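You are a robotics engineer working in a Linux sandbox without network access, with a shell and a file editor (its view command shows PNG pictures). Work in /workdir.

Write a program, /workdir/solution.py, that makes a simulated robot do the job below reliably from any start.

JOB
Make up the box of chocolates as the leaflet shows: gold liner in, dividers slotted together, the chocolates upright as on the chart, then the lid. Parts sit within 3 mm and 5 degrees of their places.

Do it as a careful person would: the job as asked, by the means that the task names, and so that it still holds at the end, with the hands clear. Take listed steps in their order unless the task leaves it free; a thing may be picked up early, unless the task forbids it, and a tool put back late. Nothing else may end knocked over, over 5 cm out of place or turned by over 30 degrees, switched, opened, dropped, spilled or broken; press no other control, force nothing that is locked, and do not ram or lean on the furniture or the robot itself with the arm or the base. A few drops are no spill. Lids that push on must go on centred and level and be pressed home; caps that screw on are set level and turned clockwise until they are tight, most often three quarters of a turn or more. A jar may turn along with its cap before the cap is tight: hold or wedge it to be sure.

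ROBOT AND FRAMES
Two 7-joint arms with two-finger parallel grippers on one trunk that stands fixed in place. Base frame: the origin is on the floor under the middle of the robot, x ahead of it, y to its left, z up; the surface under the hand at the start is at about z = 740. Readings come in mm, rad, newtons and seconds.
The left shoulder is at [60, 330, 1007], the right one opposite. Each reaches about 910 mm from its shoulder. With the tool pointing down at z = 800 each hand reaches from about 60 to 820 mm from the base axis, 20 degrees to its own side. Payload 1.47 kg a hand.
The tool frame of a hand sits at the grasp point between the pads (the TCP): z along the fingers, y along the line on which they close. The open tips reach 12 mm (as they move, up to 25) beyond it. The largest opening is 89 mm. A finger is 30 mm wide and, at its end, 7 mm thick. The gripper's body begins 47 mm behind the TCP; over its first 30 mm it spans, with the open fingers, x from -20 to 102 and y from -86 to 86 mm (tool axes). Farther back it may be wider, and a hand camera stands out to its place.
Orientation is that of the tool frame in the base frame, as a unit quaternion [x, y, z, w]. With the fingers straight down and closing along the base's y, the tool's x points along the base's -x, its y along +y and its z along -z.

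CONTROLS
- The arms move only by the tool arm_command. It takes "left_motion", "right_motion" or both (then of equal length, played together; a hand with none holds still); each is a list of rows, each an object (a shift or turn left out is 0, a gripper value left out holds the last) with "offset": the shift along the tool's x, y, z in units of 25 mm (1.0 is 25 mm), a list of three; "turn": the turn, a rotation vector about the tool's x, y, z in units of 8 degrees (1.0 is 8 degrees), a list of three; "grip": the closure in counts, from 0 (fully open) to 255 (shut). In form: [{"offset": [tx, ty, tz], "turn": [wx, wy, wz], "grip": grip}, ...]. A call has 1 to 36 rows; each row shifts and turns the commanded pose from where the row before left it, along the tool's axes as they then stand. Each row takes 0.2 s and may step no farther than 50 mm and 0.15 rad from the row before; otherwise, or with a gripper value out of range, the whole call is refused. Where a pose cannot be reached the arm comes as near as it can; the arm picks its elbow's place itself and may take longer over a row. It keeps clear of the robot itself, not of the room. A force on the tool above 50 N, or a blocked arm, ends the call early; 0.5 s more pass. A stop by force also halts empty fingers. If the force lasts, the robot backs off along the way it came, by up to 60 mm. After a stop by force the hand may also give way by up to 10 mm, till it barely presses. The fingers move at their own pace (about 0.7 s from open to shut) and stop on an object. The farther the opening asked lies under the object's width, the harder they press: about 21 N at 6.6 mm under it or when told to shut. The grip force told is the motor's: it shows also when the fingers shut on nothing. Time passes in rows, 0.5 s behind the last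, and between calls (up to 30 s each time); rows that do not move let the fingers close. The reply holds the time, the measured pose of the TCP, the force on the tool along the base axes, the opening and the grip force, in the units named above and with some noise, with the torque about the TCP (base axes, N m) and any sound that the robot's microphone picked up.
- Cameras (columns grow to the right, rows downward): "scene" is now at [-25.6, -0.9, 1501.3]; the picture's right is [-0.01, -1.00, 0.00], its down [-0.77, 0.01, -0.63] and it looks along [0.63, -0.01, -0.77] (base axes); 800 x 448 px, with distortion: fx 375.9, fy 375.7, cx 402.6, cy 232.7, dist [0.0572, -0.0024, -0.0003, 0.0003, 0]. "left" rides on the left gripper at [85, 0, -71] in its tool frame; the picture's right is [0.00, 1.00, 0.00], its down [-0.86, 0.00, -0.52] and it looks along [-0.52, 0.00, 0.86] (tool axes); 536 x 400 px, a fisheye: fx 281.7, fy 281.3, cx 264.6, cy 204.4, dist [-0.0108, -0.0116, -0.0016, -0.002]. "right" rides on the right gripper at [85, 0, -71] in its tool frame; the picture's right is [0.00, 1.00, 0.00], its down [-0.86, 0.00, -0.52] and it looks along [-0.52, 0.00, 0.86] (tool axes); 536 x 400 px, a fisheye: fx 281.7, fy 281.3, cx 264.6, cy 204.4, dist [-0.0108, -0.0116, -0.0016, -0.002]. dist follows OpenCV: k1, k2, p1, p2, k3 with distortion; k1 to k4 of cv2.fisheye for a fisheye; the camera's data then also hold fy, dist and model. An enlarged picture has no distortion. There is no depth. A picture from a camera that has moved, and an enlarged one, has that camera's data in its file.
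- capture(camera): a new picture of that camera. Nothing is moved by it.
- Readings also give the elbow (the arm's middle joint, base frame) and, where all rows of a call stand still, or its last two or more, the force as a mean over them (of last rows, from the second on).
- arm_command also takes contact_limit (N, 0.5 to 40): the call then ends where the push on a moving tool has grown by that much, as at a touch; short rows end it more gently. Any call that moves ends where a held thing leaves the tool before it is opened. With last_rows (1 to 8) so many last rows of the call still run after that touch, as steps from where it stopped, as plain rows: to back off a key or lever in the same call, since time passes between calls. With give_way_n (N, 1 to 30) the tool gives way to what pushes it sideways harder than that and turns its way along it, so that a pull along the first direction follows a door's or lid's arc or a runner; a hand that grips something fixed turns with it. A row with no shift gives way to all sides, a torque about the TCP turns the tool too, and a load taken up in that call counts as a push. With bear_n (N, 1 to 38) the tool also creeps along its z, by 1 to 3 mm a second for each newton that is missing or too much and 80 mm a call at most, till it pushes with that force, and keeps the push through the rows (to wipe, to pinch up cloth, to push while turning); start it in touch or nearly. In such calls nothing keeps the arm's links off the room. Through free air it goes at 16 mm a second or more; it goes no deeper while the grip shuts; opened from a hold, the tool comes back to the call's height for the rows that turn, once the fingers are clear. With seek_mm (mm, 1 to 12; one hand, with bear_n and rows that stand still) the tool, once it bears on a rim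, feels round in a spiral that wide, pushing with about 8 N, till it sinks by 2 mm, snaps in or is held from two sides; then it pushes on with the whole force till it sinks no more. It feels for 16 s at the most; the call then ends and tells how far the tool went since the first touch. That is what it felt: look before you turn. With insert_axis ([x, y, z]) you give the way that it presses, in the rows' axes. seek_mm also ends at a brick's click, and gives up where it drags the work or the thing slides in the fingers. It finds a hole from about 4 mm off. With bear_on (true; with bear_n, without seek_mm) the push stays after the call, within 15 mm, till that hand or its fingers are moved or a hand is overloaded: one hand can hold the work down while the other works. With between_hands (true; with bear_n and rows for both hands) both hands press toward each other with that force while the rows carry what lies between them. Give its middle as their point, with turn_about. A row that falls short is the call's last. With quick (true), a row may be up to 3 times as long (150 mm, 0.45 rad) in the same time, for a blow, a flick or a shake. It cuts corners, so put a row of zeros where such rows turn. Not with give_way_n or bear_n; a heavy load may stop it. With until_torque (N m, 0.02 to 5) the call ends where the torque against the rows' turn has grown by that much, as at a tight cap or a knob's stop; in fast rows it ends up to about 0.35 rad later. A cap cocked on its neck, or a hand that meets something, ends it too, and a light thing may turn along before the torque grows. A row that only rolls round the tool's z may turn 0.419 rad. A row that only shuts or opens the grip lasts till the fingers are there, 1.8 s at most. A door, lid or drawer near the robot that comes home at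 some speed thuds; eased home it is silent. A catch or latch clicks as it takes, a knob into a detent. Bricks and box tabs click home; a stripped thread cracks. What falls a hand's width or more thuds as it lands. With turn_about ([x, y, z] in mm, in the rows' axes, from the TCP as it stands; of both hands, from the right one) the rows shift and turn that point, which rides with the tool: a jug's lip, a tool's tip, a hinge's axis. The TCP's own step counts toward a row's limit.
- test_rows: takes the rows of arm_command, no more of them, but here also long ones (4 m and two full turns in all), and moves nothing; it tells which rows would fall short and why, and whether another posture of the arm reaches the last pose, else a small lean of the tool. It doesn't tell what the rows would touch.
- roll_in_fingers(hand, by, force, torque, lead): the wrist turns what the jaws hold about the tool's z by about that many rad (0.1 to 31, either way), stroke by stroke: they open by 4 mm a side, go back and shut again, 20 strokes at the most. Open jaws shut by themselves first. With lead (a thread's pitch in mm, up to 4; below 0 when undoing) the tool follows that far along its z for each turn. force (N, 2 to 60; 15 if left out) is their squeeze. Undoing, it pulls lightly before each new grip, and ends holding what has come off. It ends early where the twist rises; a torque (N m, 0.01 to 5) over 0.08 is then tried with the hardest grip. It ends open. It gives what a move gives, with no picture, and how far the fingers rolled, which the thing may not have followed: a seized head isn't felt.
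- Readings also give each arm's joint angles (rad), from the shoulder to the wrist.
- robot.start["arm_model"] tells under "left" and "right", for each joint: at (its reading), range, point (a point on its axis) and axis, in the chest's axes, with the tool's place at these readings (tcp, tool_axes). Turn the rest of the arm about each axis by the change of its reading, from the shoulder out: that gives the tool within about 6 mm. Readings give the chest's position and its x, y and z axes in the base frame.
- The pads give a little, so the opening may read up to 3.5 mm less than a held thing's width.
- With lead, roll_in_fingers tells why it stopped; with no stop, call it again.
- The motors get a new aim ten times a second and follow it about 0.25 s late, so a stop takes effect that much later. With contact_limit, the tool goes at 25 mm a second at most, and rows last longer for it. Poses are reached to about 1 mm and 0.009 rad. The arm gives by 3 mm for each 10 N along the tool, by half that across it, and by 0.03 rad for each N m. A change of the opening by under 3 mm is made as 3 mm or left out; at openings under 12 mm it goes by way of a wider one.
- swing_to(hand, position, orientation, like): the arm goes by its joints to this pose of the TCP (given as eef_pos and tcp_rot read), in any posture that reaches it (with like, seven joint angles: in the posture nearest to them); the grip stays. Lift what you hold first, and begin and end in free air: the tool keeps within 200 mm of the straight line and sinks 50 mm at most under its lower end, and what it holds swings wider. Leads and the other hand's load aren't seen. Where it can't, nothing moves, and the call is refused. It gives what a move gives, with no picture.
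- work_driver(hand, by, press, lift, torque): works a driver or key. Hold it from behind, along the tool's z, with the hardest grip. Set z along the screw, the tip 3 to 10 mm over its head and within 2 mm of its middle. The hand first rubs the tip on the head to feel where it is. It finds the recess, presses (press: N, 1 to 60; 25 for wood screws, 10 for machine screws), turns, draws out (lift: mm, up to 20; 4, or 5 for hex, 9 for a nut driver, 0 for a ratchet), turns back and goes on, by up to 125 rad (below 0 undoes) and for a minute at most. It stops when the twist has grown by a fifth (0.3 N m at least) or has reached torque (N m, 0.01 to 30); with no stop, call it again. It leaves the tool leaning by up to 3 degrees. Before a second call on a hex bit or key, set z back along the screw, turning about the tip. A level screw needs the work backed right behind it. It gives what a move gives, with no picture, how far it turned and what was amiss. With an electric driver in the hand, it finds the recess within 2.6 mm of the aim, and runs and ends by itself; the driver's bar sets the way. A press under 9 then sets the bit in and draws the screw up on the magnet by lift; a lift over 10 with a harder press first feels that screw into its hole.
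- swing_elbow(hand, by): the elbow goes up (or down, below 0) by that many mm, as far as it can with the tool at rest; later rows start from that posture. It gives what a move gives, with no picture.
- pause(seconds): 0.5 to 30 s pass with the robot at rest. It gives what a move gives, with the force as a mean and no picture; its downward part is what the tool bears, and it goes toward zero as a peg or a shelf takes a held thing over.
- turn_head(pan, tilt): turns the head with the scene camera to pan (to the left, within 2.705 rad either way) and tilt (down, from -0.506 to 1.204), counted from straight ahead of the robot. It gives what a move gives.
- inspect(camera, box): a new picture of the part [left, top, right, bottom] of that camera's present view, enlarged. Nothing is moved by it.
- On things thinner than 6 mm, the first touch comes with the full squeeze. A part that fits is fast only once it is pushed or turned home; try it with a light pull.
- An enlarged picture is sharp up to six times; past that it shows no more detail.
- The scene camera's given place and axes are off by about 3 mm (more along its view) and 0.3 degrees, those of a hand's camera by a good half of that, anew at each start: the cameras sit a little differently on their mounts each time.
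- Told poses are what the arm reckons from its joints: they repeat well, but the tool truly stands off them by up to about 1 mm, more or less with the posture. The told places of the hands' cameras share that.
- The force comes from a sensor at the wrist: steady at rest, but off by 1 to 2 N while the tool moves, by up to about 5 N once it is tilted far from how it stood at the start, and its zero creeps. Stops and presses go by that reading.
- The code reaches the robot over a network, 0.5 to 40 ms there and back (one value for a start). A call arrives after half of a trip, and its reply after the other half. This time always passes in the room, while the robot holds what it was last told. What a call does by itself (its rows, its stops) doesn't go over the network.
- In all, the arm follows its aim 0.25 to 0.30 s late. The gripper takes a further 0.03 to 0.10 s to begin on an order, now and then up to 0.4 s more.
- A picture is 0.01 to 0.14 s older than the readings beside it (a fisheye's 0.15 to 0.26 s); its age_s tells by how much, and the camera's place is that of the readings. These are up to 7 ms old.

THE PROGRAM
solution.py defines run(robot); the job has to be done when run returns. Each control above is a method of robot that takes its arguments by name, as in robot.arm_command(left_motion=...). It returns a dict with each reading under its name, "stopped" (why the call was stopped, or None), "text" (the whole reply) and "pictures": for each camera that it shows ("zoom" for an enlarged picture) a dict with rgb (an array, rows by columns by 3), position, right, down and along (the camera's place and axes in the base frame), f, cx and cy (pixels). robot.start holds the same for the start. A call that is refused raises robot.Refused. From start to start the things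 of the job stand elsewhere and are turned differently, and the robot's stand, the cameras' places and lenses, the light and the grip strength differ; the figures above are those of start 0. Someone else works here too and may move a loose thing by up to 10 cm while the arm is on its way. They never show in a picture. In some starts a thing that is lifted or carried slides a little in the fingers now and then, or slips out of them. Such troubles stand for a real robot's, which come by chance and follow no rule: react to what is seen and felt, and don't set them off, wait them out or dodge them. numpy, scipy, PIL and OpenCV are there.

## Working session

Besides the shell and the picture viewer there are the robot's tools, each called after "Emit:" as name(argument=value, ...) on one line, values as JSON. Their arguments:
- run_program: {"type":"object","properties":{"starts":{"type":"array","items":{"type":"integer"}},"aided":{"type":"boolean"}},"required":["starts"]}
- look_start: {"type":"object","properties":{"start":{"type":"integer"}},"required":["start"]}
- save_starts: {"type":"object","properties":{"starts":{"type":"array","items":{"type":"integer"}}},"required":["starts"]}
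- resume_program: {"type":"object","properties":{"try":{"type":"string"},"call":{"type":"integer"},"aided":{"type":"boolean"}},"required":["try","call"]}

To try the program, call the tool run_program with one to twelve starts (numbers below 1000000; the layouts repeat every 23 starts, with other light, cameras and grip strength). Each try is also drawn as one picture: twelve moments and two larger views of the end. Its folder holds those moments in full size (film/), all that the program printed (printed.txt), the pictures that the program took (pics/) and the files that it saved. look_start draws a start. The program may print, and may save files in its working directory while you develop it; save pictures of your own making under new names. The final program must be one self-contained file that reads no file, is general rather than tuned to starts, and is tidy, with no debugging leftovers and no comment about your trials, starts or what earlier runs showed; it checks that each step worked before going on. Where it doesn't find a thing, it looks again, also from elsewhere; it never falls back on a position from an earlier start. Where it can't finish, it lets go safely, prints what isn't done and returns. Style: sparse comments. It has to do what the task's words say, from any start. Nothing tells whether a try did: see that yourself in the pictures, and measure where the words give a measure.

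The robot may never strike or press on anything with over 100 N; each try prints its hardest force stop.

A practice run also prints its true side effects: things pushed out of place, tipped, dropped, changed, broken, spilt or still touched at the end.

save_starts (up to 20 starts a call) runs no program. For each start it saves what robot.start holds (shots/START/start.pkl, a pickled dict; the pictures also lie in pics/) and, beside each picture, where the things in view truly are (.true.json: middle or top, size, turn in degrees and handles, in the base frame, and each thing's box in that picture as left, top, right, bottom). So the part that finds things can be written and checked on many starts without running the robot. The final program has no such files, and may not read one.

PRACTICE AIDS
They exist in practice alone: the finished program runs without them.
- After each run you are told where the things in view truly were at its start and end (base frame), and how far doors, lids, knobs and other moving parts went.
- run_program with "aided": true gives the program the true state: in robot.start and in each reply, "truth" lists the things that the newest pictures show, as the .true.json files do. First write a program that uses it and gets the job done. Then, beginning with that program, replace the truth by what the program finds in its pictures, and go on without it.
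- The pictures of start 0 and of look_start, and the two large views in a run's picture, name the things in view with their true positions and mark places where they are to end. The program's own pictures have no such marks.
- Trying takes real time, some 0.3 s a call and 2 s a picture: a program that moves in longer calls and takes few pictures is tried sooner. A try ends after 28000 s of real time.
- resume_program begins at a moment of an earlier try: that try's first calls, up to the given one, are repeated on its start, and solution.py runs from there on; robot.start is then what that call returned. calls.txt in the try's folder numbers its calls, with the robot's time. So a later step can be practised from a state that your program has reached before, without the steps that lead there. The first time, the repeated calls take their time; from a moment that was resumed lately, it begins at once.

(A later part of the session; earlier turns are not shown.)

```bash
cd /workdir && cat src/f_job.py
```

```text
# ---------------------------------------------------------------- the job

CHART_ROWS = (('raspberry', 'white', 'green tea', 'dark'),
              ('gold foil', 'strawberry', 'strawberry', 'gold foil'),
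              ('dark', 'green tea', 'white', 'raspberry'))
PITCH, BOX_FLOOR, LINER_FLOOR, OFF_CENTRE = 42.0, 3.6, 2.1, 2.6
CELLS = [(kind, np.array([(column - 1.5) * PITCH, (1 - line) * PITCH, LINER_FLOOR + HEIGHT / 2]))
         for line, kinds in enumerate(CHART_ROWS) for column, kind in enumerate(kinds)]
DIVIDER_SEATS = ([pose([0, y, LINER_FLOOR]) for y in (-PITCH / 2, PITCH / 2)]
                 + [pose([x, 0, LINER_FLOOR], np.pi / 2 * Z) for x in (0, -PITCH, PITCH)])


class Job(Workplace):
    def __init__(self, robot):
        super().__init__(robot)
        self.stock_known, self.failed_at = True, []

    def easier(self, arm, T):
        """Of a pose for the load and the same half turned, the one that suits the arm."""
        def effort(T):
            tool = T @ inv(arm.hold)
            return 100 * (not arm.reaches(tool)) + abs(arm.split(tool)[6]) + arm.stretch(tool) / 200
        return min((T, T @ HALF_TURN), key=effort)

    def station_box(self):
        """Sets the box on even ground that both arms reach."""
        spots, far = self.free_spots((68 + 22, 89 + 22), self.box)
        if not len(spots):
            return
        spot = spots[np.argmin(far + 2 * np.maximum(450 - spots[:, 0], 0))]
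        arm = self.pick(self.box).arm
        goal = self.easier(arm, pose(spot, np.pi / 2 * Z))
        arm.go(shifted(arm.tool, 15 * Z))
        self.see_load(arm, arm.look(self.box.outline(10)))
        self.travel(arm, shifted(goal, 12 * Z) @ inv(arm.hold), 20.0)
        arm.feel(-Z, 16)
        self.let_go(arm)
        self.box.pose = pose([*self.box.place[:2], spot[2]], yaw_of(self.box.pose) * Z)

    def look_along(self, arm, over):
        """A divider's end is hard to tell from what lies behind it, so it is pictured before three backgrounds."""
        views, points = [], apply(inv(arm.tool), arm.load.outline(14))
        points[:, 0] = np.maximum(points[:, 0], 0)
        for T in (over @ pose(45 * X), over @ pose(-25 * X), over):
            if arm.reaches(T):
                before = arm.tool
                self.travel(arm, T)
                for view in views:
                    view.move(arm.tool @ inv(before))
                views += arm.look(apply(arm.tool, points))
        self.see_load(arm, views)
        self.see_base(arm.look(self.liner.outline(6)), 1.5)

    def look_past(self, arm, over):
        """Liner and lid hide the base: they are held aside, turned as they will go on, to see both."""
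        views, across = [], unit(over[:3, 1] * [1, 1, 0])
        bulge = (apply(over @ arm.hold, [0, 0, 0]) - over[:3, 3]) @ across
        for side in (-1, 1):
            T = shifted(over, 95 * side * across - 35 * unit(over[:3, 0] * [1, 1, 0]))
            T = lifted(T, T[2, 3] + 6 - room(self.heights(6), apply(T, arm.bulk())))
            if side * bulge > -10 and arm.stretch(T) < 640:
                self.travel(arm, T, 5.0)
                self.see_load(arm, arm.look(arm.load.outline(8)))
                views += arm.look(self.box.outline(12))
        self.see_base(views, 2.5)

    def lower(self, arm, seat, hover, near, level):
        """Brings the load over its seat on the base and feels its way down; tries again where it stands on a rim."""
        thing = arm.load
        seat = inv(self.base.pose) @ self.easier(arm, self.base.pose @ seat)

        def goal(rise, aside=(0, 0)):
            return self.base.pose @ pose([*aside, rise]) @ seat @ inv(arm.hold)

        for aside in 2 * max(near[:2]) * np.array([(0, 0), (0, 0), (1, 1), (-1, -1), (1, -1), (-1, 1)]):
            if thing in self.dividers:
                self.look_along(arm, goal(hover + 30))
                arm.go(goal(hover + 4), goal(hover))
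                self.see_base(arm.look(self.liner.outline(6)), 0.3)
            else:
                self.look_past(arm, goal(hover + 6))
                self.travel(arm, goal(hover), 0.0)
                self.see_load(arm, arm.look(thing.outline(8)))
            arm.trim(goal(hover, aside), near, level, 25)
            arm.feel(-self.base.pose[:3, 2], hover + 6, 2.0, 1.2)
            if thing is self.lid:
                arm.feel(-Z, max(apply(inv(self.base.pose @ seat), thing.place)[2], 1), 3.5, 1.0)
            self.note('lowered', (inv(self.base.pose @ seat) @ thing.pose))
            if apply(inv(self.base.pose @ seat), thing.place)[2] < 5:
                return self.base.pose @ seat
            arm.go(shifted(arm.tool, (goal(hover + 6) - arm.tool)[2, 3] * Z))
        raise Trouble(f"the {thing.name} doesn't go home")

    def confirm(self, arm, thing, seat):
        """Looks whether a part that has been let go sits in its place."""
        views = self.behold(arm, thing.outline(16), 110, yaw_of(arm.tool), 60 if thing in self.dividers else 30)
        thing.pose, quality = sure_fit(views, thing.shape, seat, [1, 1, 1.5, 0.015, 0.015, 0.01], self.covers(thing))
        miss = (thing.outline() - apply(seat, thing.shape.corners)) @ self.base.pose[:3, :3]
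        self.note('confirm', abs(miss).max(0), quality)
        if quality < 0.65 or abs(miss).max() > 3.5:
            raise Trouble(f"the {thing.name} doesn't sit right")
        self.packed.append(thing)

    def fit_liner(self):
        arm = self.pick(self.liner).arm
        seat = self.lower(arm, pose(BOX_FLOOR * Z), 14.0, [0.3, 0.3, 1.0], [0.007, 0.007, 0.003])
        self.let_go(arm)
        self.confirm(arm, self.liner, seat)
        self.liner.pose = pose([*self.liner.place[:2], seat[2, 3]], yaw_of(self.liner.pose) * Z) if self.is_level(self.box) else self.liner.pose

    def resting_line(self, point, yaw, half):
        """The line in space, borne by the things under it, that shows at this point and yaw of the map."""
        steps, heights = np.linspace(-1, 1, 41), self.heights(2)
        seen = line = point + np.outer(steps * half, heading(yaw))
        for _ in range(2):
            slope, level = optimize.linprog([0, 1], -np.vander(steps, 2), -heights[cells(line)], bounds=(None, None)).x
            line = np.array([self.survey.seen_at(p, z + 5) - 5 * Z for p, z in zip(seen, level + slope * steps)])
        along = unit(line[-1] - line[0])
        return pose(line[20], np.arctan2(along[1], along[0]) * Z) @ pose(turn=-np.arcsin(along[2]) * Y)

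    def seek(self, divider):
        """Finds a divider that has strayed, by what has changed on the table since it stood in the rack."""
        before, gone = self.before
        divider.pose, best, found = None, 0.0, None
        self.racked = [other for other in self.racked if other is not divider]
        self.fixed = self.survey.ground
        lines = [(score, self.resting_line(point, yaw, divider.shape.hi[0]))
                 for point, yaw, score in self.survey.changes(before, gone, (gone.place + self.box.place) / 2)]
        self.fixed = self.survey.clutter(self.things)
        taken = [other.pose for other in self.dividers if other is not divider]
        for score, line in sorted(lines + [(0.6, gone.pose)], key=lambda line: -line[0]):
            near = Thing(divider.shape, line)
            views = self.look_twice(near.outline(25), 110, yaw_of(line), 60)
            T, quality = fit_strip(views, divider.shape, line, self.covers(near), taken)
            self.note('seek', line[:3, 3], np.degrees(yaw_of(line)), score, '->', apply(T, 9 * Z), np.degrees([yaw_of(T), angle(T[:3, 2], Z)]), quality)
            if quality > 0.7 and quality + score / 3 > best:
                found, best = (T, views), quality + score / 3
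            if quality > 0.85:
                break
        if found is None:
            raise Trouble(f"the {divider.name} doesn't show")
        if self.lid.pose is not None:
            T, quality = fit(found[1], LID, self.lid.pose, [2, 2, 0.5, 0.003, 0.003, 0.015], self.covers(self.lid))
            self.lid.pose = T if quality > 0.75 else self.lid.pose
        divider.pose = found[0]
        self.fixed = self.survey.clutter(self.things)

    def drag(self, divider):
        """Where the fingers have no room beside a lying divider, they press on it and slide it; returns whether they did."""
        bare, tight, wide = (self.heights(margin, [divider]) for margin in (0, 2, 2 if self.mishaps < 4 else 6))
        along, middle = unit(divider.pose[:3, 0] * [1, 1, 0]), divider.middle
        body, spots = apply(divider.pose, skin(divider.shape.blocks, 4.0)), middle + np.outer([0, -25, 25, -50, 50], divider.pose[:3, 0])
        shifts = [a * along + b * np.cross(Z, along) for a in (0, -30, 30, -60, 60) for b in (0, -8, 8, -16, 16, -30, 30)]
        arm, least = self.nearest(middle), min(room(bare, body), 0) - 1.5
        for shift in sorted(shifts, key=np.linalg.norm):
            hands = [apply(pinch(spot + shift, side * along, 0, 18, 0), hand_points(38)) for spot in spots for side in (-1, 1)]
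            if max(room(wide, hand) for hand in hands) < -2.3 or min(room(bare, body + shift * share) for share in (0.5, 1)) < least:
                continue
            if not shift.any():
                return False
            for T in [pinch(spot + 2 * unit(shift), side * along, 0, 0, -1) for spot in spots for side in (-1, 1)]:
                if arm.reaches(T) and min(room(tight, apply(shifted(T, shift * share), hand_points(0))) for share in (0, 1)) > -1:
                    self.note('drag', shift)
                    arm.grip(0)
                    self.travel(arm, shifted(T, 14 * Z), 5.0)
                    arm.feel(-Z, 19)
                    arm.play([row()] * 3 + [row(shift @ arm.tool[:3, :3] / 16)] * 16 + [row()], bear_n=4)
                    arm.go(shifted(arm.tool, 30 * Z))
                    return True
        return False

    def hand_over(self, giver):
        """The other hand takes a divider that is held by its long edges; the hands lean toward each other."""
        divider, taker = giver.load, next(arm for arm in self.arms if arm is not giver)
        self.see_load(giver, giver.look(divider.outline(8)))
        grasps = [g for g in face_grasps(np.eye(4)) if abs(g.tool[0, 3] - inv(giver.hold)[0, 3]) > 37 and g.tool[2, 2] < -0.999]
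        spots, far = self.free_spots((20, 20), divider)
        heights, options = self.heights(12), []
        for spot in spots[np.argsort(far + 2 * np.maximum(450 - spots[:, 0], 0))[:600:100]]:
            for yaw in np.add.outer([0, np.pi], [-0.5, 0, 0.5]).ravel():
                T = pose(spot, yaw * Z) @ pose(turn=np.pi / 4 * giver.sign * np.sign(np.cos(yaw)) * X)
                for grasp in grasps:
                    tools = {giver: T @ inv(giver.hold), taker: T @ grasp.tool}
                    rise = 20 - min(room(heights, apply(tool, arm.bulk())) for arm, tool in tools.items())
                    tools = {arm: shifted(tool, rise * Z) for arm, tool in tools.items()}
                    if all(arm.reaches(tool) and arm.sign * tool[1, 2] < -0.3 for arm, tool in tools.items()):
                        cost = grasp.cost + rise / 30 + sum(abs(arm.split(tool)[6]) for arm, tool in tools.items())
                        options.append((cost, len(options), tools[giver], grasp))
        if not options:
            raise Trouble('there is no room to pass the divider on')
        _, _, tool, grasp = min(options)
        self.travel(giver, tool)
        inside = grasp.tool
        taker.grip(20)
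        taker.go(divider.pose @ inside @ pose(-150 * Z))
        views = []
        for step in ([-20, 0, -70], [0, 0, -45]):
            taker.go(divider.pose @ inside @ pose(step))
            views += taker.look(divider.outline(8))
        hand = [(gripper(giver.opening), giver.tool, 1.0)]
        T, quality = sure_fit(views, divider.shape, divider.pose, [1.5, 1, 1, 0.05, 0.01, 0.01], hand)
        self.note('hand over', inv(divider.pose) @ T, quality, giver.split(giver.tool)[3:], taker.split(taker.tool)[3:])
        divider.pose = T if quality > 0.7 else divider.pose
        grasp.tool, grasp.arm = divider.pose @ inside, taker
        taker.go(grasp.tool @ pose(-15 * Z))
        taker.trim(grasp.tool @ pose(-15 * Z), 0.5)
        taker.feel(taker.tool[:3, 2], 15, 3.0)
        self.close_on(taker, divider, grasp)
        giver.load = None
        giver.grip(30)
        giver.go(giver.tool @ pose(-120 * Z))
        return taker

    def lay_down(self, arm):
        """Sets a divider that is held askew on even ground: on its edge if it is the right way up, else to fall flat."""
        divider = arm.load
        spots, far = self.free_spots((36, 96), divider)
        heights = self.heights(8)
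        level = pose(turn=0.55 * (divider.tilt > 1.5) * X) @ pose(turn=np.arctan(arm.hold[2, 0] / arm.hold[0, 0]) * Y)
        for spot in spots[np.argsort(far + 2 * np.maximum(400 - spots[:, 0], 0))[::10]]:
            for yaw in (-np.pi / 2, np.pi / 2):
                T = tool_down([0, 0, 0], yaw) @ level
                T = shifted(T, spot - apply(T @ arm.hold, 9 * Z))
                rise = 12 - room(heights, apply(T, arm.bulk()))
                if rise < 34 and arm.reaches(shifted(T, rise * Z)):
                    self.travel(arm, shifted(T, rise * Z))
                    arm.feel(-Z, 22)
                    return self.let_go(arm, 30 if divider.tilt > 1.5 else 13)
        raise Trouble('there is no room to lay the divider down')

    def take_divider(self, divider):
        """Returns the arm that holds the divider upright by its top edge."""
        if self.before is None:
            self.before = Survey(self.overview()), Thing(divider.shape, divider.pose)
        elif divider in self.racked and self.mishaps < 3:
            self.find_rack()
        elif not any(arm.load for arm in self.arms):
            self.seek(divider)
            if abs(divider.pose[2, 2]) < 0.4 and self.drag(divider):
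                raise Trouble(f'there was no room to take the {divider.name}')
        grasp = self.pick(divider)
        if grasp.turn is None:
            return grasp.arm
        if grasp.arm.opening > 15.5:
            return self.hand_over(grasp.arm)
        self.lay_down(grasp.arm)
        raise Trouble(f'the {divider.name} was askew in the fingers')

    def fit_divider(self, divider, seat):
        arm = self.take_divider(divider)
        across = abs((self.base.pose @ seat)[:3, 1])
        near, level = (0.45 - 0.3 * across, 0.0015) if divider.shape is LONG else (0.3 + 0.2 * across, 0.005)
        seat = self.lower(arm, seat, 21.5, [*near[:2], 1.0], [0.007, 0.007, level])
        self.let_go(arm)
        self.confirm(arm, divider, seat)
        divider.pose, self.before = seat, None

    def cell(self, index):
        return apply(self.liner.pose, CELLS[index][1])

    def free_cells(self, sweet, arm):
        others = [other.place for other in self.sweets if other is not sweet]
        return [index for index, (kind, _) in enumerate(CELLS)
                if kind == sweet.kind and index not in self.filled and arm.stretch(tool_down(self.cell(index) + 45 * Z, 0)) < 632
                and all(np.linalg.norm((place - self.cell(index))[:2]) > 30 for place in others)]

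    def delivers(self, arm, thing):
        return thing.shape is not SWEET or bool(self.free_cells(thing, arm))

    def pack_chocolate(self, sweet):
        grasp = self.pick(sweet)
        arm, upright = grasp.arm, sweet.tilt < 0.8
        free = self.free_cells(sweet, arm)
        if grasp.turn is not None or not free:
            self.set_aside(arm, grasp.turn or 0.0)
            if upright and not any(self.delivers(arm, sweet) for arm in self.arms):
                raise Trouble('there is no cell for a chocolate')
            return
        index = min(free, key=lambda i: np.linalg.norm(self.cell(i) - sweet.place))
        yaw = arm.outward(self.cell(index)) + np.clip(arm.split(arm.tool)[6], -1.6, 1.6)

        def goal(rise):
            T = tool_down([0, 0, 0], yaw)
            T[:2, 3] = (self.cell(index) - apply(T @ arm.hold, [0, 0, 0]))[:2]
            T[2, 3] = apply(self.liner.pose, CELLS[index][1] * [1, 1, 0] + LINER.hi[2] * Z)[2] + tip_reach(arm.opening) + rise
            return T

        self.travel(arm, goal(24))
        self.see_base(arm.look(self.liner.outline(6)), 1.0)
        self.see_load(arm, arm.look(sweet.outline(14)))
        arm.go(goal(14))
        arm.trim(goal(14), [0.4, 0.4, 1.0], 0.009)
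        if arm.feel(-Z, arm.tool[2, 3] - goal(1.2)[2, 3], 2.5) and arm.tool[2, 3] > goal(3.5)[2, 3]:
            raise Trouble('the chocolate met something in the box')
        self.note('release', inv(self.liner.pose @ pose(CELLS[index][1])) @ sweet.pose)
        self.let_go(arm)
        self.sweets.remove(sweet)
        sweet.pose = pose(self.cell(index))
        found = fit_chocolate(arm.look(sweet.outline(16)), sweet.place, [2.5, 2.5, 0.05], Z, 0.01)
        self.note('landed', inv(sweet.pose) @ found.pose, found.kind, found.quality)
        if found.quality < 2.2 or np.linalg.norm(found.place - sweet.place) > OFF_CENTRE:
            raise Trouble("a chocolate doesn't sit right in its cell")
        self.filled[index] = sweet

    def lift_out(self, sweet, index):
        """Takes a chocolate out of a cell, which leaves the fingers barely room; a try that fails centres it."""
        arm = self.nearest(sweet.place)
        square = round((arm.outward(sweet.place) - yaw_of(self.liner.pose)) / (np.pi / 2))

        def goal(rise, turn):
            return tool_down(self.cell(index) + (tip_reach(26) + rise) * Z, yaw_of(self.liner.pose) + turn * np.pi / 2)

        for turn in square + np.array([0, 1, 0, -1]):
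            arm.grip(24)
            self.travel(arm, goal(40, turn), 5.0)
            self.see_base(arm.look(self.liner.outline(6)), 1.5)
            arm.go(goal(16, turn))
            arm.trim(goal(16, turn), [0.3, 0.3, 1.0])
            for _ in range(3):
                arm.feel(-Z, arm.tool[2, 3] - goal(1, turn)[2, 3], 4.0, 1.0)
            if arm.tool[2, 3] < goal(5, turn)[2, 3]:
                arm.grip(27.5)
                arm.feel(-Z, arm.tool[2, 3] - goal(-2, turn)[2, 3], 10.0, 1.0)
            arm.grip(17.5)
            hold = inv(arm.tool) @ sweet.pose
            arm.play([row(-3 * Z)] * 9 + [row()])
            self.note('lift out', hold[:3, 3], arm.opening, arm.squeeze)
            if arm.opening > 19.5:
                hold[1, 3] = 0
                arm.load, arm.hold, arm.width = sweet, hold, arm.opening
                arm.grasp = Grasp(arm.tool, 24, arm.opening, 17.5, 0, turn=0.0)
                arm.grasp.arm = arm
                return
        raise Trouble("a chocolate doesn't come out of its cell")

    def cell_of(self, sweet, within):
        return next((i for i in range(len(CELLS)) if (abs(sweet.place - self.cell(i)) < [within, within, 6]).all()), None)

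    def take_stock(self):
        """Looks into every cell and, if a chocolate is missing, on and round the box. What lies wrong counts as loose."""
        yaw = yaw_of(self.box.pose) % np.pi - np.pi / 2
        views = self.look_twice(self.box.outline(12), 150, yaw, 40)
        self.see_base(views, 2.5)
        eye, reach, fits = np.mean([view.place for view in views], 0), np.ptp(self.box.outline(), axis=0)[:2] / 2, []
        for index in range(len(CELLS)):
            fits += [fit_chocolate(views, self.cell(index), [3, 3, 0.05], Z, 0.01), fit_chocolate(views, self.cell(index), [3, 3, 1.5])]
            fits[-2].quality += 0.5
        found = distinct(fits, 2.0, eye)
        self.sweets = [sweet for sweet in self.sweets if self.holder(sweet) or not self.over_box(sweet)]
        if len(found) + sum(self.doubt(sweet) < 2 for sweet in self.sweets) < len(CELLS) or self.mishaps > 2:
            views = self.look_twice(self.box.outline(50), 190, yaw, 50)
            found = distinct(found + self.scan(views, self.box.middle, reach + 35), 2.0, eye)
        known, self.filled, self.stock_known = self.filled, {}, True
        for sweet in found:
            index = self.cell_of(sweet, OFF_CENTRE + 1)
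            self.note('stock', index, sweet.kind, sweet.place if index is None else sweet.place - self.cell(index), np.degrees(sweet.tilt), sweet.quality)
            if (index is not None and (sweet.kind == CELLS[index][0] or sweet.kind is None and index in known)
                    and sweet.tilt < 0.1 and np.linalg.norm(sweet.place - self.cell(index)) < OFF_CENTRE):
                self.filled[index] = sweet
            else:
                self.add(sweet)

    def add(self, sweet):
        self.sweets = [other for other in self.sweets if np.linalg.norm(other.place - sweet.place) > 19] + [sweet]

    def doubt(self, sweet):
        return sum(np.linalg.norm(sweet.place - place) < 20 for place in self.failed_at) + 2 * (sweet.quality < SURE)

    def search(self):
        """Goes over the table with the hands' cameras, the likely places first, till chocolates show."""
        grid = [np.array([x, y, TABLE]) for x in (370, 550, 730, 880) for y in (-500, -250, 0, 250, 500)]
        grid.sort(key=lambda place: np.linalg.norm(place - self.lost_at))
        reach = np.array([90, 125, 0])
        for place in [sweet.place for sweet in self.sweets] + [self.lost_at] + grid:
            place = np.array([*place[:2], TABLE + 10])
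            with contextlib.suppress(Trouble):
                views = self.look_twice(corners(place - 1.2 * reach, place + 1.2 * reach), 190, 0.0, 40)
                found = [sweet for sweet in self.scan(views, place, reach) if not self.over_box(sweet)]
                for sweet in found:
                    self.add(sweet)
                if found:
                    return found
        if not self.sweets:
            raise Trouble("the next chocolate doesn't show")
        return self.sweets

    def over_box(self, sweet):
        return (abs(apply(inv(self.box.pose), sweet.place)) < BOX.hi)[:2].all()

    def set_aside(self, arm, turn):
        """Puts a chocolate down on even ground that both arms reach, turned by so much about the fingers' axis."""
        sweet = arm.load
        spots, far = self.free_spots((34, 34), sweet)
        cost = np.linalg.norm(spots - sweet.place, axis=1) + 20 * np.maximum(far - 660, 0)
        pitch = np.arctan2(arm.grasp.tool[2, 0], -arm.grasp.tool[2, 2]) + turn
        heights, wide = self.heights(2), self.heights(10)
        for spot in spots[np.argsort(cost)[:2000:8]]:
            for twist in (0, 0.8, -0.8, 1.6, -1.6):
                T = tool_down(spot, arm.outward(spot) + twist) @ pose(turn=pitch * Y)
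                T = shifted(T, (spot - apply(T @ arm.hold, [0, 0, 0])) * [1, 1, 0])
                T = shifted(T, (1.5 - room(heights, apply(T, arm.bulk()))) * Z)
                low = apply(T @ arm.hold, [0, 0, 0])[2] - spot[2] < 21
                if low and arm.reaches(T) and room(wide, apply(T, arm.bulk())) > 0.5:
                    self.travel(arm, shifted(T, 14 * Z))
                    arm.feel(-Z, 14)
                    self.let_go(arm)
                    axis = sweet.pose[:3, 2] if sweet.tilt > 0.8 else Z
                    sweet.pose = Chocolate([*sweet.place[:2], spot[2] + HEIGHT / 2], axis).pose
                    return
        raise Trouble('there is no room to set a chocolate down')

    def fit_lid(self):
        arm = self.pick(self.lid).arm
        seat = self.lower(arm, pose((13 - BOX_FLOOR) * Z), 17.0, [0.3, 0.3, 1.0], [0.007, 0.007, 0.003])
        for force in (4, 8):
            arm.feel(-Z, 5, force, 1.0)
            self.note('pressed', inv(seat) @ self.lid.pose, arm.force)
        self.let_go(arm)
        self.confirm(arm, self.lid, seat)

    def note(self, *a):
        pass

    def next_chocolate(self):
        if self.mishaps or not self.stock_known:
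            self.take_stock()
        if len(self.filled) == len(CELLS):
            return
        likely = [sweet for sweet in self.sweets if self.over_box(sweet) or self.doubt(sweet) < 2]
        sweet = min([arm.load for arm in self.arms if arm.load] or likely or self.search(),
                    key=lambda sweet: np.linalg.norm(sweet.place - self.box.place) + 100 * self.doubt(sweet))
        self.failed_at.append(sweet.place)
        if self.over_box(sweet) and not self.holder(sweet):
            self.stock_known = False
            if self.cell_of(sweet, 14) is not None:
                self.lift_out(sweet, self.cell_of(sweet, 14))
        self.pack_chocolate(sweet)
        self.failed_at.pop()

    def pack_chocolates(self):
        for _ in range(60):
            self.attempt(self.next_chocolate)
            if len(self.filled) == len(CELLS):
                self.attempt(self.take_stock)
                if len(self.filled) == len(CELLS):
                    return
        raise Trouble("the chocolates don't come right")

    def attempt(self, step, *arguments):
        """Runs a step; after a mishap it looks at the table again and starts the step anew."""
        for count in range(14):
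            self.mishaps = count
            try:
                if count:
                    self.recover()
                return step(*arguments)
            except (Trouble, self.robot.Refused) as trouble:
                self.note('TROUBLE', trouble)
                reason = str(trouble)
        raise Trouble(reason)

    def put_down(self, arm):
        """Sets down whatever the hand still holds, and takes the hand clear."""
        if arm.holds():
            spots, far = self.free_spots((arm.load.shape.hi[0] + 15,) * 2, arm.load)
            if len(spots):
                T = tool_down(spots[far.argmin()] + 90 * Z, arm.outward(spots[far.argmin()]))
                self.travel(arm, T)
            arm.feel(-Z, arm.tool[2, 3] - TABLE)
            self.let_go(arm)
        arm.load = None
        self.park(arm)

    def work(self):
        steps = [('finding the parts', self.attempt, self.begin), ('setting the box ready', self.attempt, self.station_box),
                 ('the liner', self.attempt, self.fit_liner),
                 *[('a ' + divider.name, self.attempt, self.fit_divider, divider, seat) for divider, seat in zip(self.dividers, DIVIDER_SEATS)],
                 ('the chocolates', self.pack_chocolates), ('the lid', self.attempt, self.fit_lid)]
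        try:
            while steps:
                steps[0][1](*steps[0][2:])
                steps.pop(0)
            print('The box is made up.')
        except Trouble as trouble:
            print(f'Not done, as {trouble}:', ', '.join(step[0] for step in steps))
        for arm in sorted(self.arms, key=lambda arm: arm.load is None):
            with contextlib.suppress(Trouble, self.robot.Refused):
                self.put_down(arm)


def run(robot):
    Job(robot).work()
```

```bash
cd /workdir && cat src/a_geom.py src/b_fit.py
```

```text
"""Makes up the box of chocolates: liner, dividers, chocolates as on the chart, lid."""
import contextlib
import functools

import cv2
import numpy as np
from scipy import ndimage, optimize
from scipy.spatial.transform import Rotation

HANDS = ('left', 'right')
X, Y, Z = np.eye(3)
RANDOM = np.random.default_rng(1)


class Trouble(Exception):
    """A step that did not come off."""


# ---------------------------------------------------------------- geometry

def unit(v):
    v = np.asarray(v, float)
    return v / np.maximum(np.linalg.norm(v, axis=-1, keepdims=True), 1e-12)


def pose(p=(0, 0, 0), turn=(0, 0, 0)):
    """A 4 x 4 pose from a place and a rotation vector or matrix."""
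    T = np.eye(4)
    turn = np.array(turn, float)
    T[:3, :3] = turn if turn.ndim == 2 else cv2.Rodrigues(turn)[0]
    T[:3, 3] = p
    return T


def inv(T):
    return np.linalg.inv(T)


def apply(T, points):
    return np.asarray(points, float) @ T[:3, :3].T + T[:3, 3]


def shifted(T, by):
    return pose(by) @ T


def turned(T, turn, about):
    return pose(about, turn) @ pose(-np.asarray(about, float)) @ T


def rotvec(T):
    return Rotation.from_matrix(T[:3, :3]).as_rotvec()


def gap(A, B):
    """Distance (mm) and angle (rad) between two poses."""
    return np.linalg.norm(A[:3, 3] - B[:3, 3]), np.linalg.norm(rotvec(inv(A) @ B))


def yaw_of(T):
    return np.arctan2(T[1, 0], T[0, 0])


def angle(a, b):
    return np.arccos(np.clip(unit(a) @ unit(b), -1, 1))


def heading(yaw):
    return np.array([np.cos(yaw), np.sin(yaw), 0.0])


def corners(lo, hi):
    return np.array([[x, y, z] for x in (lo[0], hi[0]) for y in (lo[1], hi[1]) for z in (lo[2], hi[2])], float)


HALF_TURN = pose(turn=np.pi * Z)
DOWN = pose(turn=np.pi * Y)


# ---------------------------------------------------------------- shapes

class Shape:
    """Blocks (low and high corner) that make up a thing, and the edges that show on it."""

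    def __init__(self, blocks, edges=(), colour=None, piece=12.0):
        self.blocks = np.array(blocks, float)
        self.lo, self.hi = self.blocks[:, 0].min(0), self.blocks[:, 1].max(0)
        self.corners = corners(self.lo, self.hi)
        self.edges, self.colour = np.array(edges, float).reshape(-1, 2, 3), colour
        points = []
        for a, b in self.edges:
            count = max(1, round(np.linalg.norm(b - a) / piece))
            points += [a + np.outer((i + np.linspace(0.14, 0.86, 8)) / count, b - a) for i in range(count)]
        self.points = np.array(points)

    def hit(self, T, origin, rays, grow=0.0):
        """How far along each ray the thing begins."""
        o = apply(inv(T), origin)
        d = (rays @ T[:3, :3])[..., None, :]
        d = np.where(abs(d) < 1e-9, 1e-9, d)
        a, b = (self.blocks[:, 0] - grow - o) / d, (self.blocks[:, 1] + grow - o) / d
        near, far = np.minimum(a, b).max(-1), np.maximum(a, b).min(-1)
        return np.where((near < far) & (near > 0), near, np.inf).min(-1)

    def distance(self, T, points):
        p = apply(inv(T), points)[..., None, :]
        d = np.maximum(self.blocks[:, 0] - p, p - self.blocks[:, 1])
        return (np.linalg.norm(np.maximum(d, 0), axis=-1) + np.minimum(d.max(-1), 0)).min(-1)


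def ring(a, b, z):
    c = [(-a, -b, z), (a, -b, z), (a, b, z), (-a, b, z)]
    return [(c[i], c[(i + 1) % 4]) for i in range(4)]


def tray(length, width, height, wall, floor):
    a, b = length / 2, width / 2
    blocks = [((-a, -b, 0), (a, b, floor)),
              ((-a, -b, 0), (a, wall - b, height)), ((-a, b - wall, 0), (a, b, height)),
              ((-a, -b, 0), (wall - a, b, height)), ((a - wall, -b, 0), (a, b, height))]
    return blocks, (ring(a, b, height) + ring(a - wall, b - wall, height)
                    + ring(a, b, 0) + ring(a - wall, b - wall, floor))


def slab(lo, hi):
    c = corners(lo, hi)
    return [(lo, hi)], [(c[i], c[i | k]) for i in range(8) for k in (1, 2, 4) if not i & k]


def skin(blocks, spacing):
    """Points on the faces of blocks."""
    points = []
    for lo, hi in np.array(blocks, float):
        grid = np.stack(np.meshgrid(*[np.linspace(a, b, int((b - a) / spacing) + 2) for a, b in zip(lo, hi)]), -1)
        points.append(grid[((grid == lo) | (grid == hi)).any(-1)])
    return np.vstack(points)


def tip_reach(opening):
    """How far the finger tips lie beyond the TCP."""
    return np.sqrt(55 ** 2 - (opening / 2 - 9.2) ** 2) - 29.5


def gripper(opening):
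    w, t = opening / 2, tip_reach(opening)
    blocks = [((-22, -52 - w / 2, -80), (22, 52 + w / 2, -43)), ((-40, -46, -150), (40, 46, -66))]
    for s in (-1, 1):
        for x, y0, y1, z0, z1 in ((16, w, w + 7, t - 45, t), (14, w, w + 13, t - 45, t - 17),
                                  (18, w + 2, w + 20, t - 60, t - 42), (18, w / 2 + 2, w / 2 + 32, -60, t - 52)):
            blocks.append(((-x, min(s * y0, s * y1), z0), (x, max(s * y0, s * y1), z1)))
    return Shape(blocks)


@functools.cache
def hand_points(opening):
    """Points all over the hand, with its camera and wrist; all but the fingers are drawn a little large."""
    w = opening / 2
    body = [((-25, -62 - 0.6 * w, -82), (25, 62 + 0.6 * w, -40)), ((20, -36, -115), (107, 36, -44)),
            ((-46, -50, -290), (46, 50, -66))]
    return np.vstack([skin(gripper(opening).blocks[2:], 4.0), skin(body, 8.0)])


def finger_tips(opening):
    """The fingers' ends with the edges that make their outline in the hand's camera."""
    w, t = opening / 2, tip_reach(opening)
    blocks, edges = [], []
    for s in (-1, 1):
        for x0, x1, y0, y1, z in ((-14.6, 15, w, w + 2, t - 2.7), (-15, 15.8, w + 2, w + 7, t - 3.8)):
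            blocks.append(((x0, min(s * y0, s * y1), t - 45), (x1, max(s * y0, s * y1), z)))
        edges += [((12, s * w, t - 2.7), (-12, s * w, t - 2.7)), ((-14.6, s * w, t - 5.7), (-14.6, s * w, t - 35)),
                  ((15.8, s * (w + 7), t - 5), (15.8, s * (w + 7), t - 16)),
                  ((15.8, s * (w + 2.8), t - 3.8), (15.8, s * (w + 6.4), t - 3.8))]
    return Shape(blocks, edges, colour=(-0.33, -0.33, -0.33), piece=5.0)


# ---------------------------------------------------------------- pictures

def lens(cam, local):
    """Pixels of points given in the camera's axes, with the lens's distortion."""
    x, y, z = np.moveaxis(local, -1, 0)
    k = cam['dist']
    if cam['model'] == 'fisheye':
        r = np.maximum(np.hypot(x, y), 1e-9)
        t = np.arctan2(r, z)
        g = t * (1 + k[0] * t ** 2 + k[1] * t ** 4 + k[2] * t ** 6 + k[3] * t ** 8) / r
    else:
        r2 = (x * x + y * y) / z ** 2
        g = (1 + k[0] * r2 + k[1] * r2 ** 2) / z
    return np.stack([cam['f'] * g * x + cam['cx'], cam['fy'] * g * y + cam['cy']], -1)


def camera_pose(cam):
    u, _, v = np.linalg.svd(np.stack([cam['right'], cam['down'], cam['along']], 1))
    return pose(cam['position'], u @ v)


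class View:
    """An enlarged (undistorted) picture; screens are the shapes and poses of what the hand has before it."""

    def __init__(self, picture, T, screens=()):
        self.rgb = picture['rgb'].astype(np.float32)
        self.f, self.centre = picture['f'], np.array([picture['cx'], picture['cy']])
        self.size = np.array(self.rgb.shape[1::-1])
        self.T, self.screens = T, screens

    @property
    def place(self):
        return self.T[:3, 3]

    def move(self, change):
        self.T, self.screens = change @ self.T, [(shape, change @ T) for shape, T in self.screens]

    def local(self, points):
        return (np.asarray(points, float) - self.place) @ self.T[:3, :3]

    def project(self, points):
        p = self.local(points)
        return self.f * p[..., :2] / np.maximum(p[..., 2:], 1.0) + self.centre

    def rays(self, uv):
        d = (np.asarray(uv, float) - self.centre) / self.f
        return np.concatenate([d, np.ones_like(d[..., :1])], -1) @ self.T[:3, :3].T

    def at_height(self, uv, z):
        d = self.rays(uv)
        return self.place + d * (z - self.place[2]) / d[..., 2:]

    def inside(self, uv, margin=3):
        return ((uv > margin) & (uv < self.size - 1 - margin)).all(-1)

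    def hidden(self, points, grow=2.0):
        covered = np.zeros(np.shape(points)[:-1], bool)
        for shape, T in self.screens:
            covered |= shape.hit(T, self.place, points - self.place, grow) < 1
        return covered

    def sample(self, uv, image=None):
        image = self.rgb if image is None else image
        grid = np.asarray(uv, np.float32).reshape(-1, uv.shape[-2], 2)
        out = cv2.remap(image, grid, None, cv2.INTER_LINEAR, borderMode=cv2.BORDER_REPLICATE)
        return out.reshape(uv.shape[:-1] + image.shape[2:])


def tint(rgb, colour):
    """How strongly a colour tends to that of a material; the light's colour only adds a constant."""
    return np.log(rgb + 12) @ np.array(colour, np.float32)


# ---------------------------------------------------------------- fitting a shape's edges to pictures

class Edges:
    """The contrast across each visible piece of a shape's edges, and how a change of pose moves the piece."""

    def __init__(self, view, shape, T, pivot, others, reach):
        points = apply(T, shape.points)
        uv = view.project(points)
        rays = points - view.place
        seen = view.inside(uv) & (shape.hit(T, view.place, rays, -0.12) > 0.999) & ~view.hidden(points, 1.0 + reach / 3)
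        for other, place, margin in others:
            seen &= other.hit(place, view.place, rays, margin) > 0.999
        run = uv[:, -1] - uv[:, 0]
        keep = (seen.sum(1) >= 5) & (np.linalg.norm(run, axis=1) > 2)
        self.count = int(keep.sum())
        if not self.count:
            return
        uv, seen = uv[keep], seen[keep]
        normal = unit(run[keep] @ [[0, 1], [-1, 0]])
        mid = (points[keep] * seen[..., None]).sum(1) / seen.sum(1)[:, None]
        self.uv = view.project(mid)
        slope = np.stack([((view.project(mid + 0.01 * d) - self.uv) * normal).sum(1) for d in pivot[:3, :3].T], 1) / 0.01
        self.scale = np.linalg.norm(slope, axis=1)
        slope /= self.scale[:, None]
        self.jacobian = np.hstack([slope, np.cross(apply(inv(pivot), mid), slope)])
        self.step = reach / 30
        offsets = np.arange(-30, 31) * self.step
        across = uv[:, :, None] + (self.scale[:, None] * offsets)[:, None, :, None] * normal[:, None, None]
        pixel = 1 / np.median(self.scale)
        blur = max(0.6, 0.7 * self.step / pixel)
        profile = view.sample(across, cv2.GaussianBlur(view.rgb, (0, 0), blur))
        profile = (profile * seen[..., None, None]).sum(1) / seen.sum(1)[:, None, None]
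        width = 2.5 * np.hypot(blur, 0.7) / (self.scale[:, None] * self.step)
        self.contrast = np.linalg.norm(np.gradient(profile, axis=1), axis=2) * width / (profile.mean((1, 2))[:, None] + 30)
        sides = [np.isfinite(shape.hit(T, view.place, view.rays(self.uv + s * normal * self.scale[:, None])))
                 for s in (-0.3, 0.3)]
        outline = sides[1].astype(int) - sides[0]
        rise = np.gradient(tint(profile, shape.colour), axis=1) * width * outline[:, None]
        self.score = self.contrast / (self.contrast + 0.2) + (1 + 2 * (reach > 7)) * rise / (abs(rise) + 0.3)

    def nearest(self, spread):
        """Offset (mm) and strength of the picture's edge beside each piece."""
        c = self.contrast
        peak = (c[:, 1:-1] > c[:, :-2]) & (c[:, 1:-1] >= c[:, 2:])
        weight = peak * c[:, 1:-1] * np.exp(-0.5 * (np.arange(-29, 30) * self.step / spread) ** 2)
        i, rows = weight.argmax(1) + 1, np.arange(self.count)
        a, b, d = c[rows, i - 1], c[rows, i], c[rows, i + 1]
        offset = (i - 30 + np.clip(0.5 * (a - d) / np.minimum(a - 2 * b + d, -1e-9), -1, 1)) * self.step
        return offset, np.where(weight.max(1) > 0, b / (b + 0.15), 0)


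def search(found, spread, size, count=1200):
    """The change of pose that scores best, from ever tighter samples round the best so far."""
    score, jacobian = np.vstack([e.score for e in found]), np.vstack([e.jacobian for e in found])
    step, rows = found[0].step, np.arange(len(score))
    tries = RANDOM.normal(size=(2 * count, 6)) * spread * 1.2
    for width, keep in ((0.45, 80), (0.3, 50), (0.2, 25), (0.12, 10), (0.07, 1)):
        width *= size
        soft = ndimage.grey_dilation(score, structure=-0.3 * (np.arange(-8, 9)[None] * step / width) ** 2)
        at = np.clip(tries @ jacobian.T / step + 30, 0, 59.999)
        low = at.astype(int)
        value = (soft[rows, low] * (1 + low - at) + soft[rows, low + 1] * (at - low)).sum(1)
        best = tries[np.argsort(0.25 * ((tries / spread) ** 2).sum(1) - value)[:keep]]
        shape = np.linalg.cholesky(np.linalg.inv(jacobian.T @ jacobian / len(rows) / width ** 2 * 6 + np.diag(spread ** -2)))
        tries = np.vstack([best, RANDOM.choice(best, count) + RANDOM.normal(size=(count, 6)) * RANDOM.random((count, 1)) @ shape.T])
    return best[0]


def fit(views, shape, start, spread, others=(), pivot=None):
    """Fits a shape's pose. spread: how unsure its place (mm) and turn (rad) are, in its own frame or the pivot's.
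    Returns the pose and the share of its edges that the pictures bear out."""
    first = pivot = start if pivot is None else pivot
    offset = inv(pivot) @ start
    loose = spread = np.array(spread, float)
    levers = np.append(np.ones(3), [np.linalg.norm(np.cross(apply(offset, shape.corners), d), axis=1).max() for d in (X, Y, Z)])

    def edges(reach):
        found = [Edges(view, shape, pivot @ offset, pivot, others, reach) for view in views]
        return [e for e in found if e.count]

    while True:
        size = (loose * levers).max()
        found = edges(max(3.5 * size, 2.0))
        if sum(e.count for e in found) < 4:
            return start, 0.0
        change = search(found, loose, size)
        pivot = pivot @ pose(change[:3], change[3:])
        if size < 0.6:
            break
        loose = np.minimum(loose, 0.42 * size / levers)
    for near in (0.45, 0.3, 0.3):
        found = edges(1.5)
        if not found:
            return start, 0.0
        jacobian = np.vstack([e.jacobian for e in found])
        noise = np.concatenate([np.maximum(0.12, 0.4 / e.scale) for e in found])
        aside, strength = np.hstack([e.nearest(np.maximum(near, 1 / np.median(e.scale))) for e in found])
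        moved = inv(first) @ pivot
        moved = np.concatenate([moved[:3, 3], rotvec(moved)])
        change = np.zeros(6)
        for _ in range(5):
            miss = (aside - jacobian @ change) / noise
            weight = strength / (1 + miss ** 2 / 2) ** 2 / noise ** 2 / 2
            change = np.linalg.solve((jacobian.T * weight) @ jacobian + np.diag(spread ** -2),
                                     jacobian.T @ (weight * aside) - moved / spread ** 2)
        pivot = pivot @ pose(change[:3], change[3:])
    return pivot @ offset, float(np.mean((abs(miss) < 3) & (strength > 0.3)))


def sure_fit(views, shape, start, spread, others=(), pivot=None):
    """The same, tried again from nearer and farther as long as the result is doubtful."""
    T, quality = fit(views, shape, start, spread, others, pivot)
    for wider in (0.4, 1, 2, 1, 3, 3, 5):
        if quality < 0.92:
            again = fit(views, shape, start, np.multiply(spread, wider), others, pivot)[0]
            again = fit(views, shape, again, spread, others, None if pivot is None else again @ inv(start) @ pivot)
            T, quality = again if again[1] > quality + 0.03 else (T, quality)
    return T, quality
```

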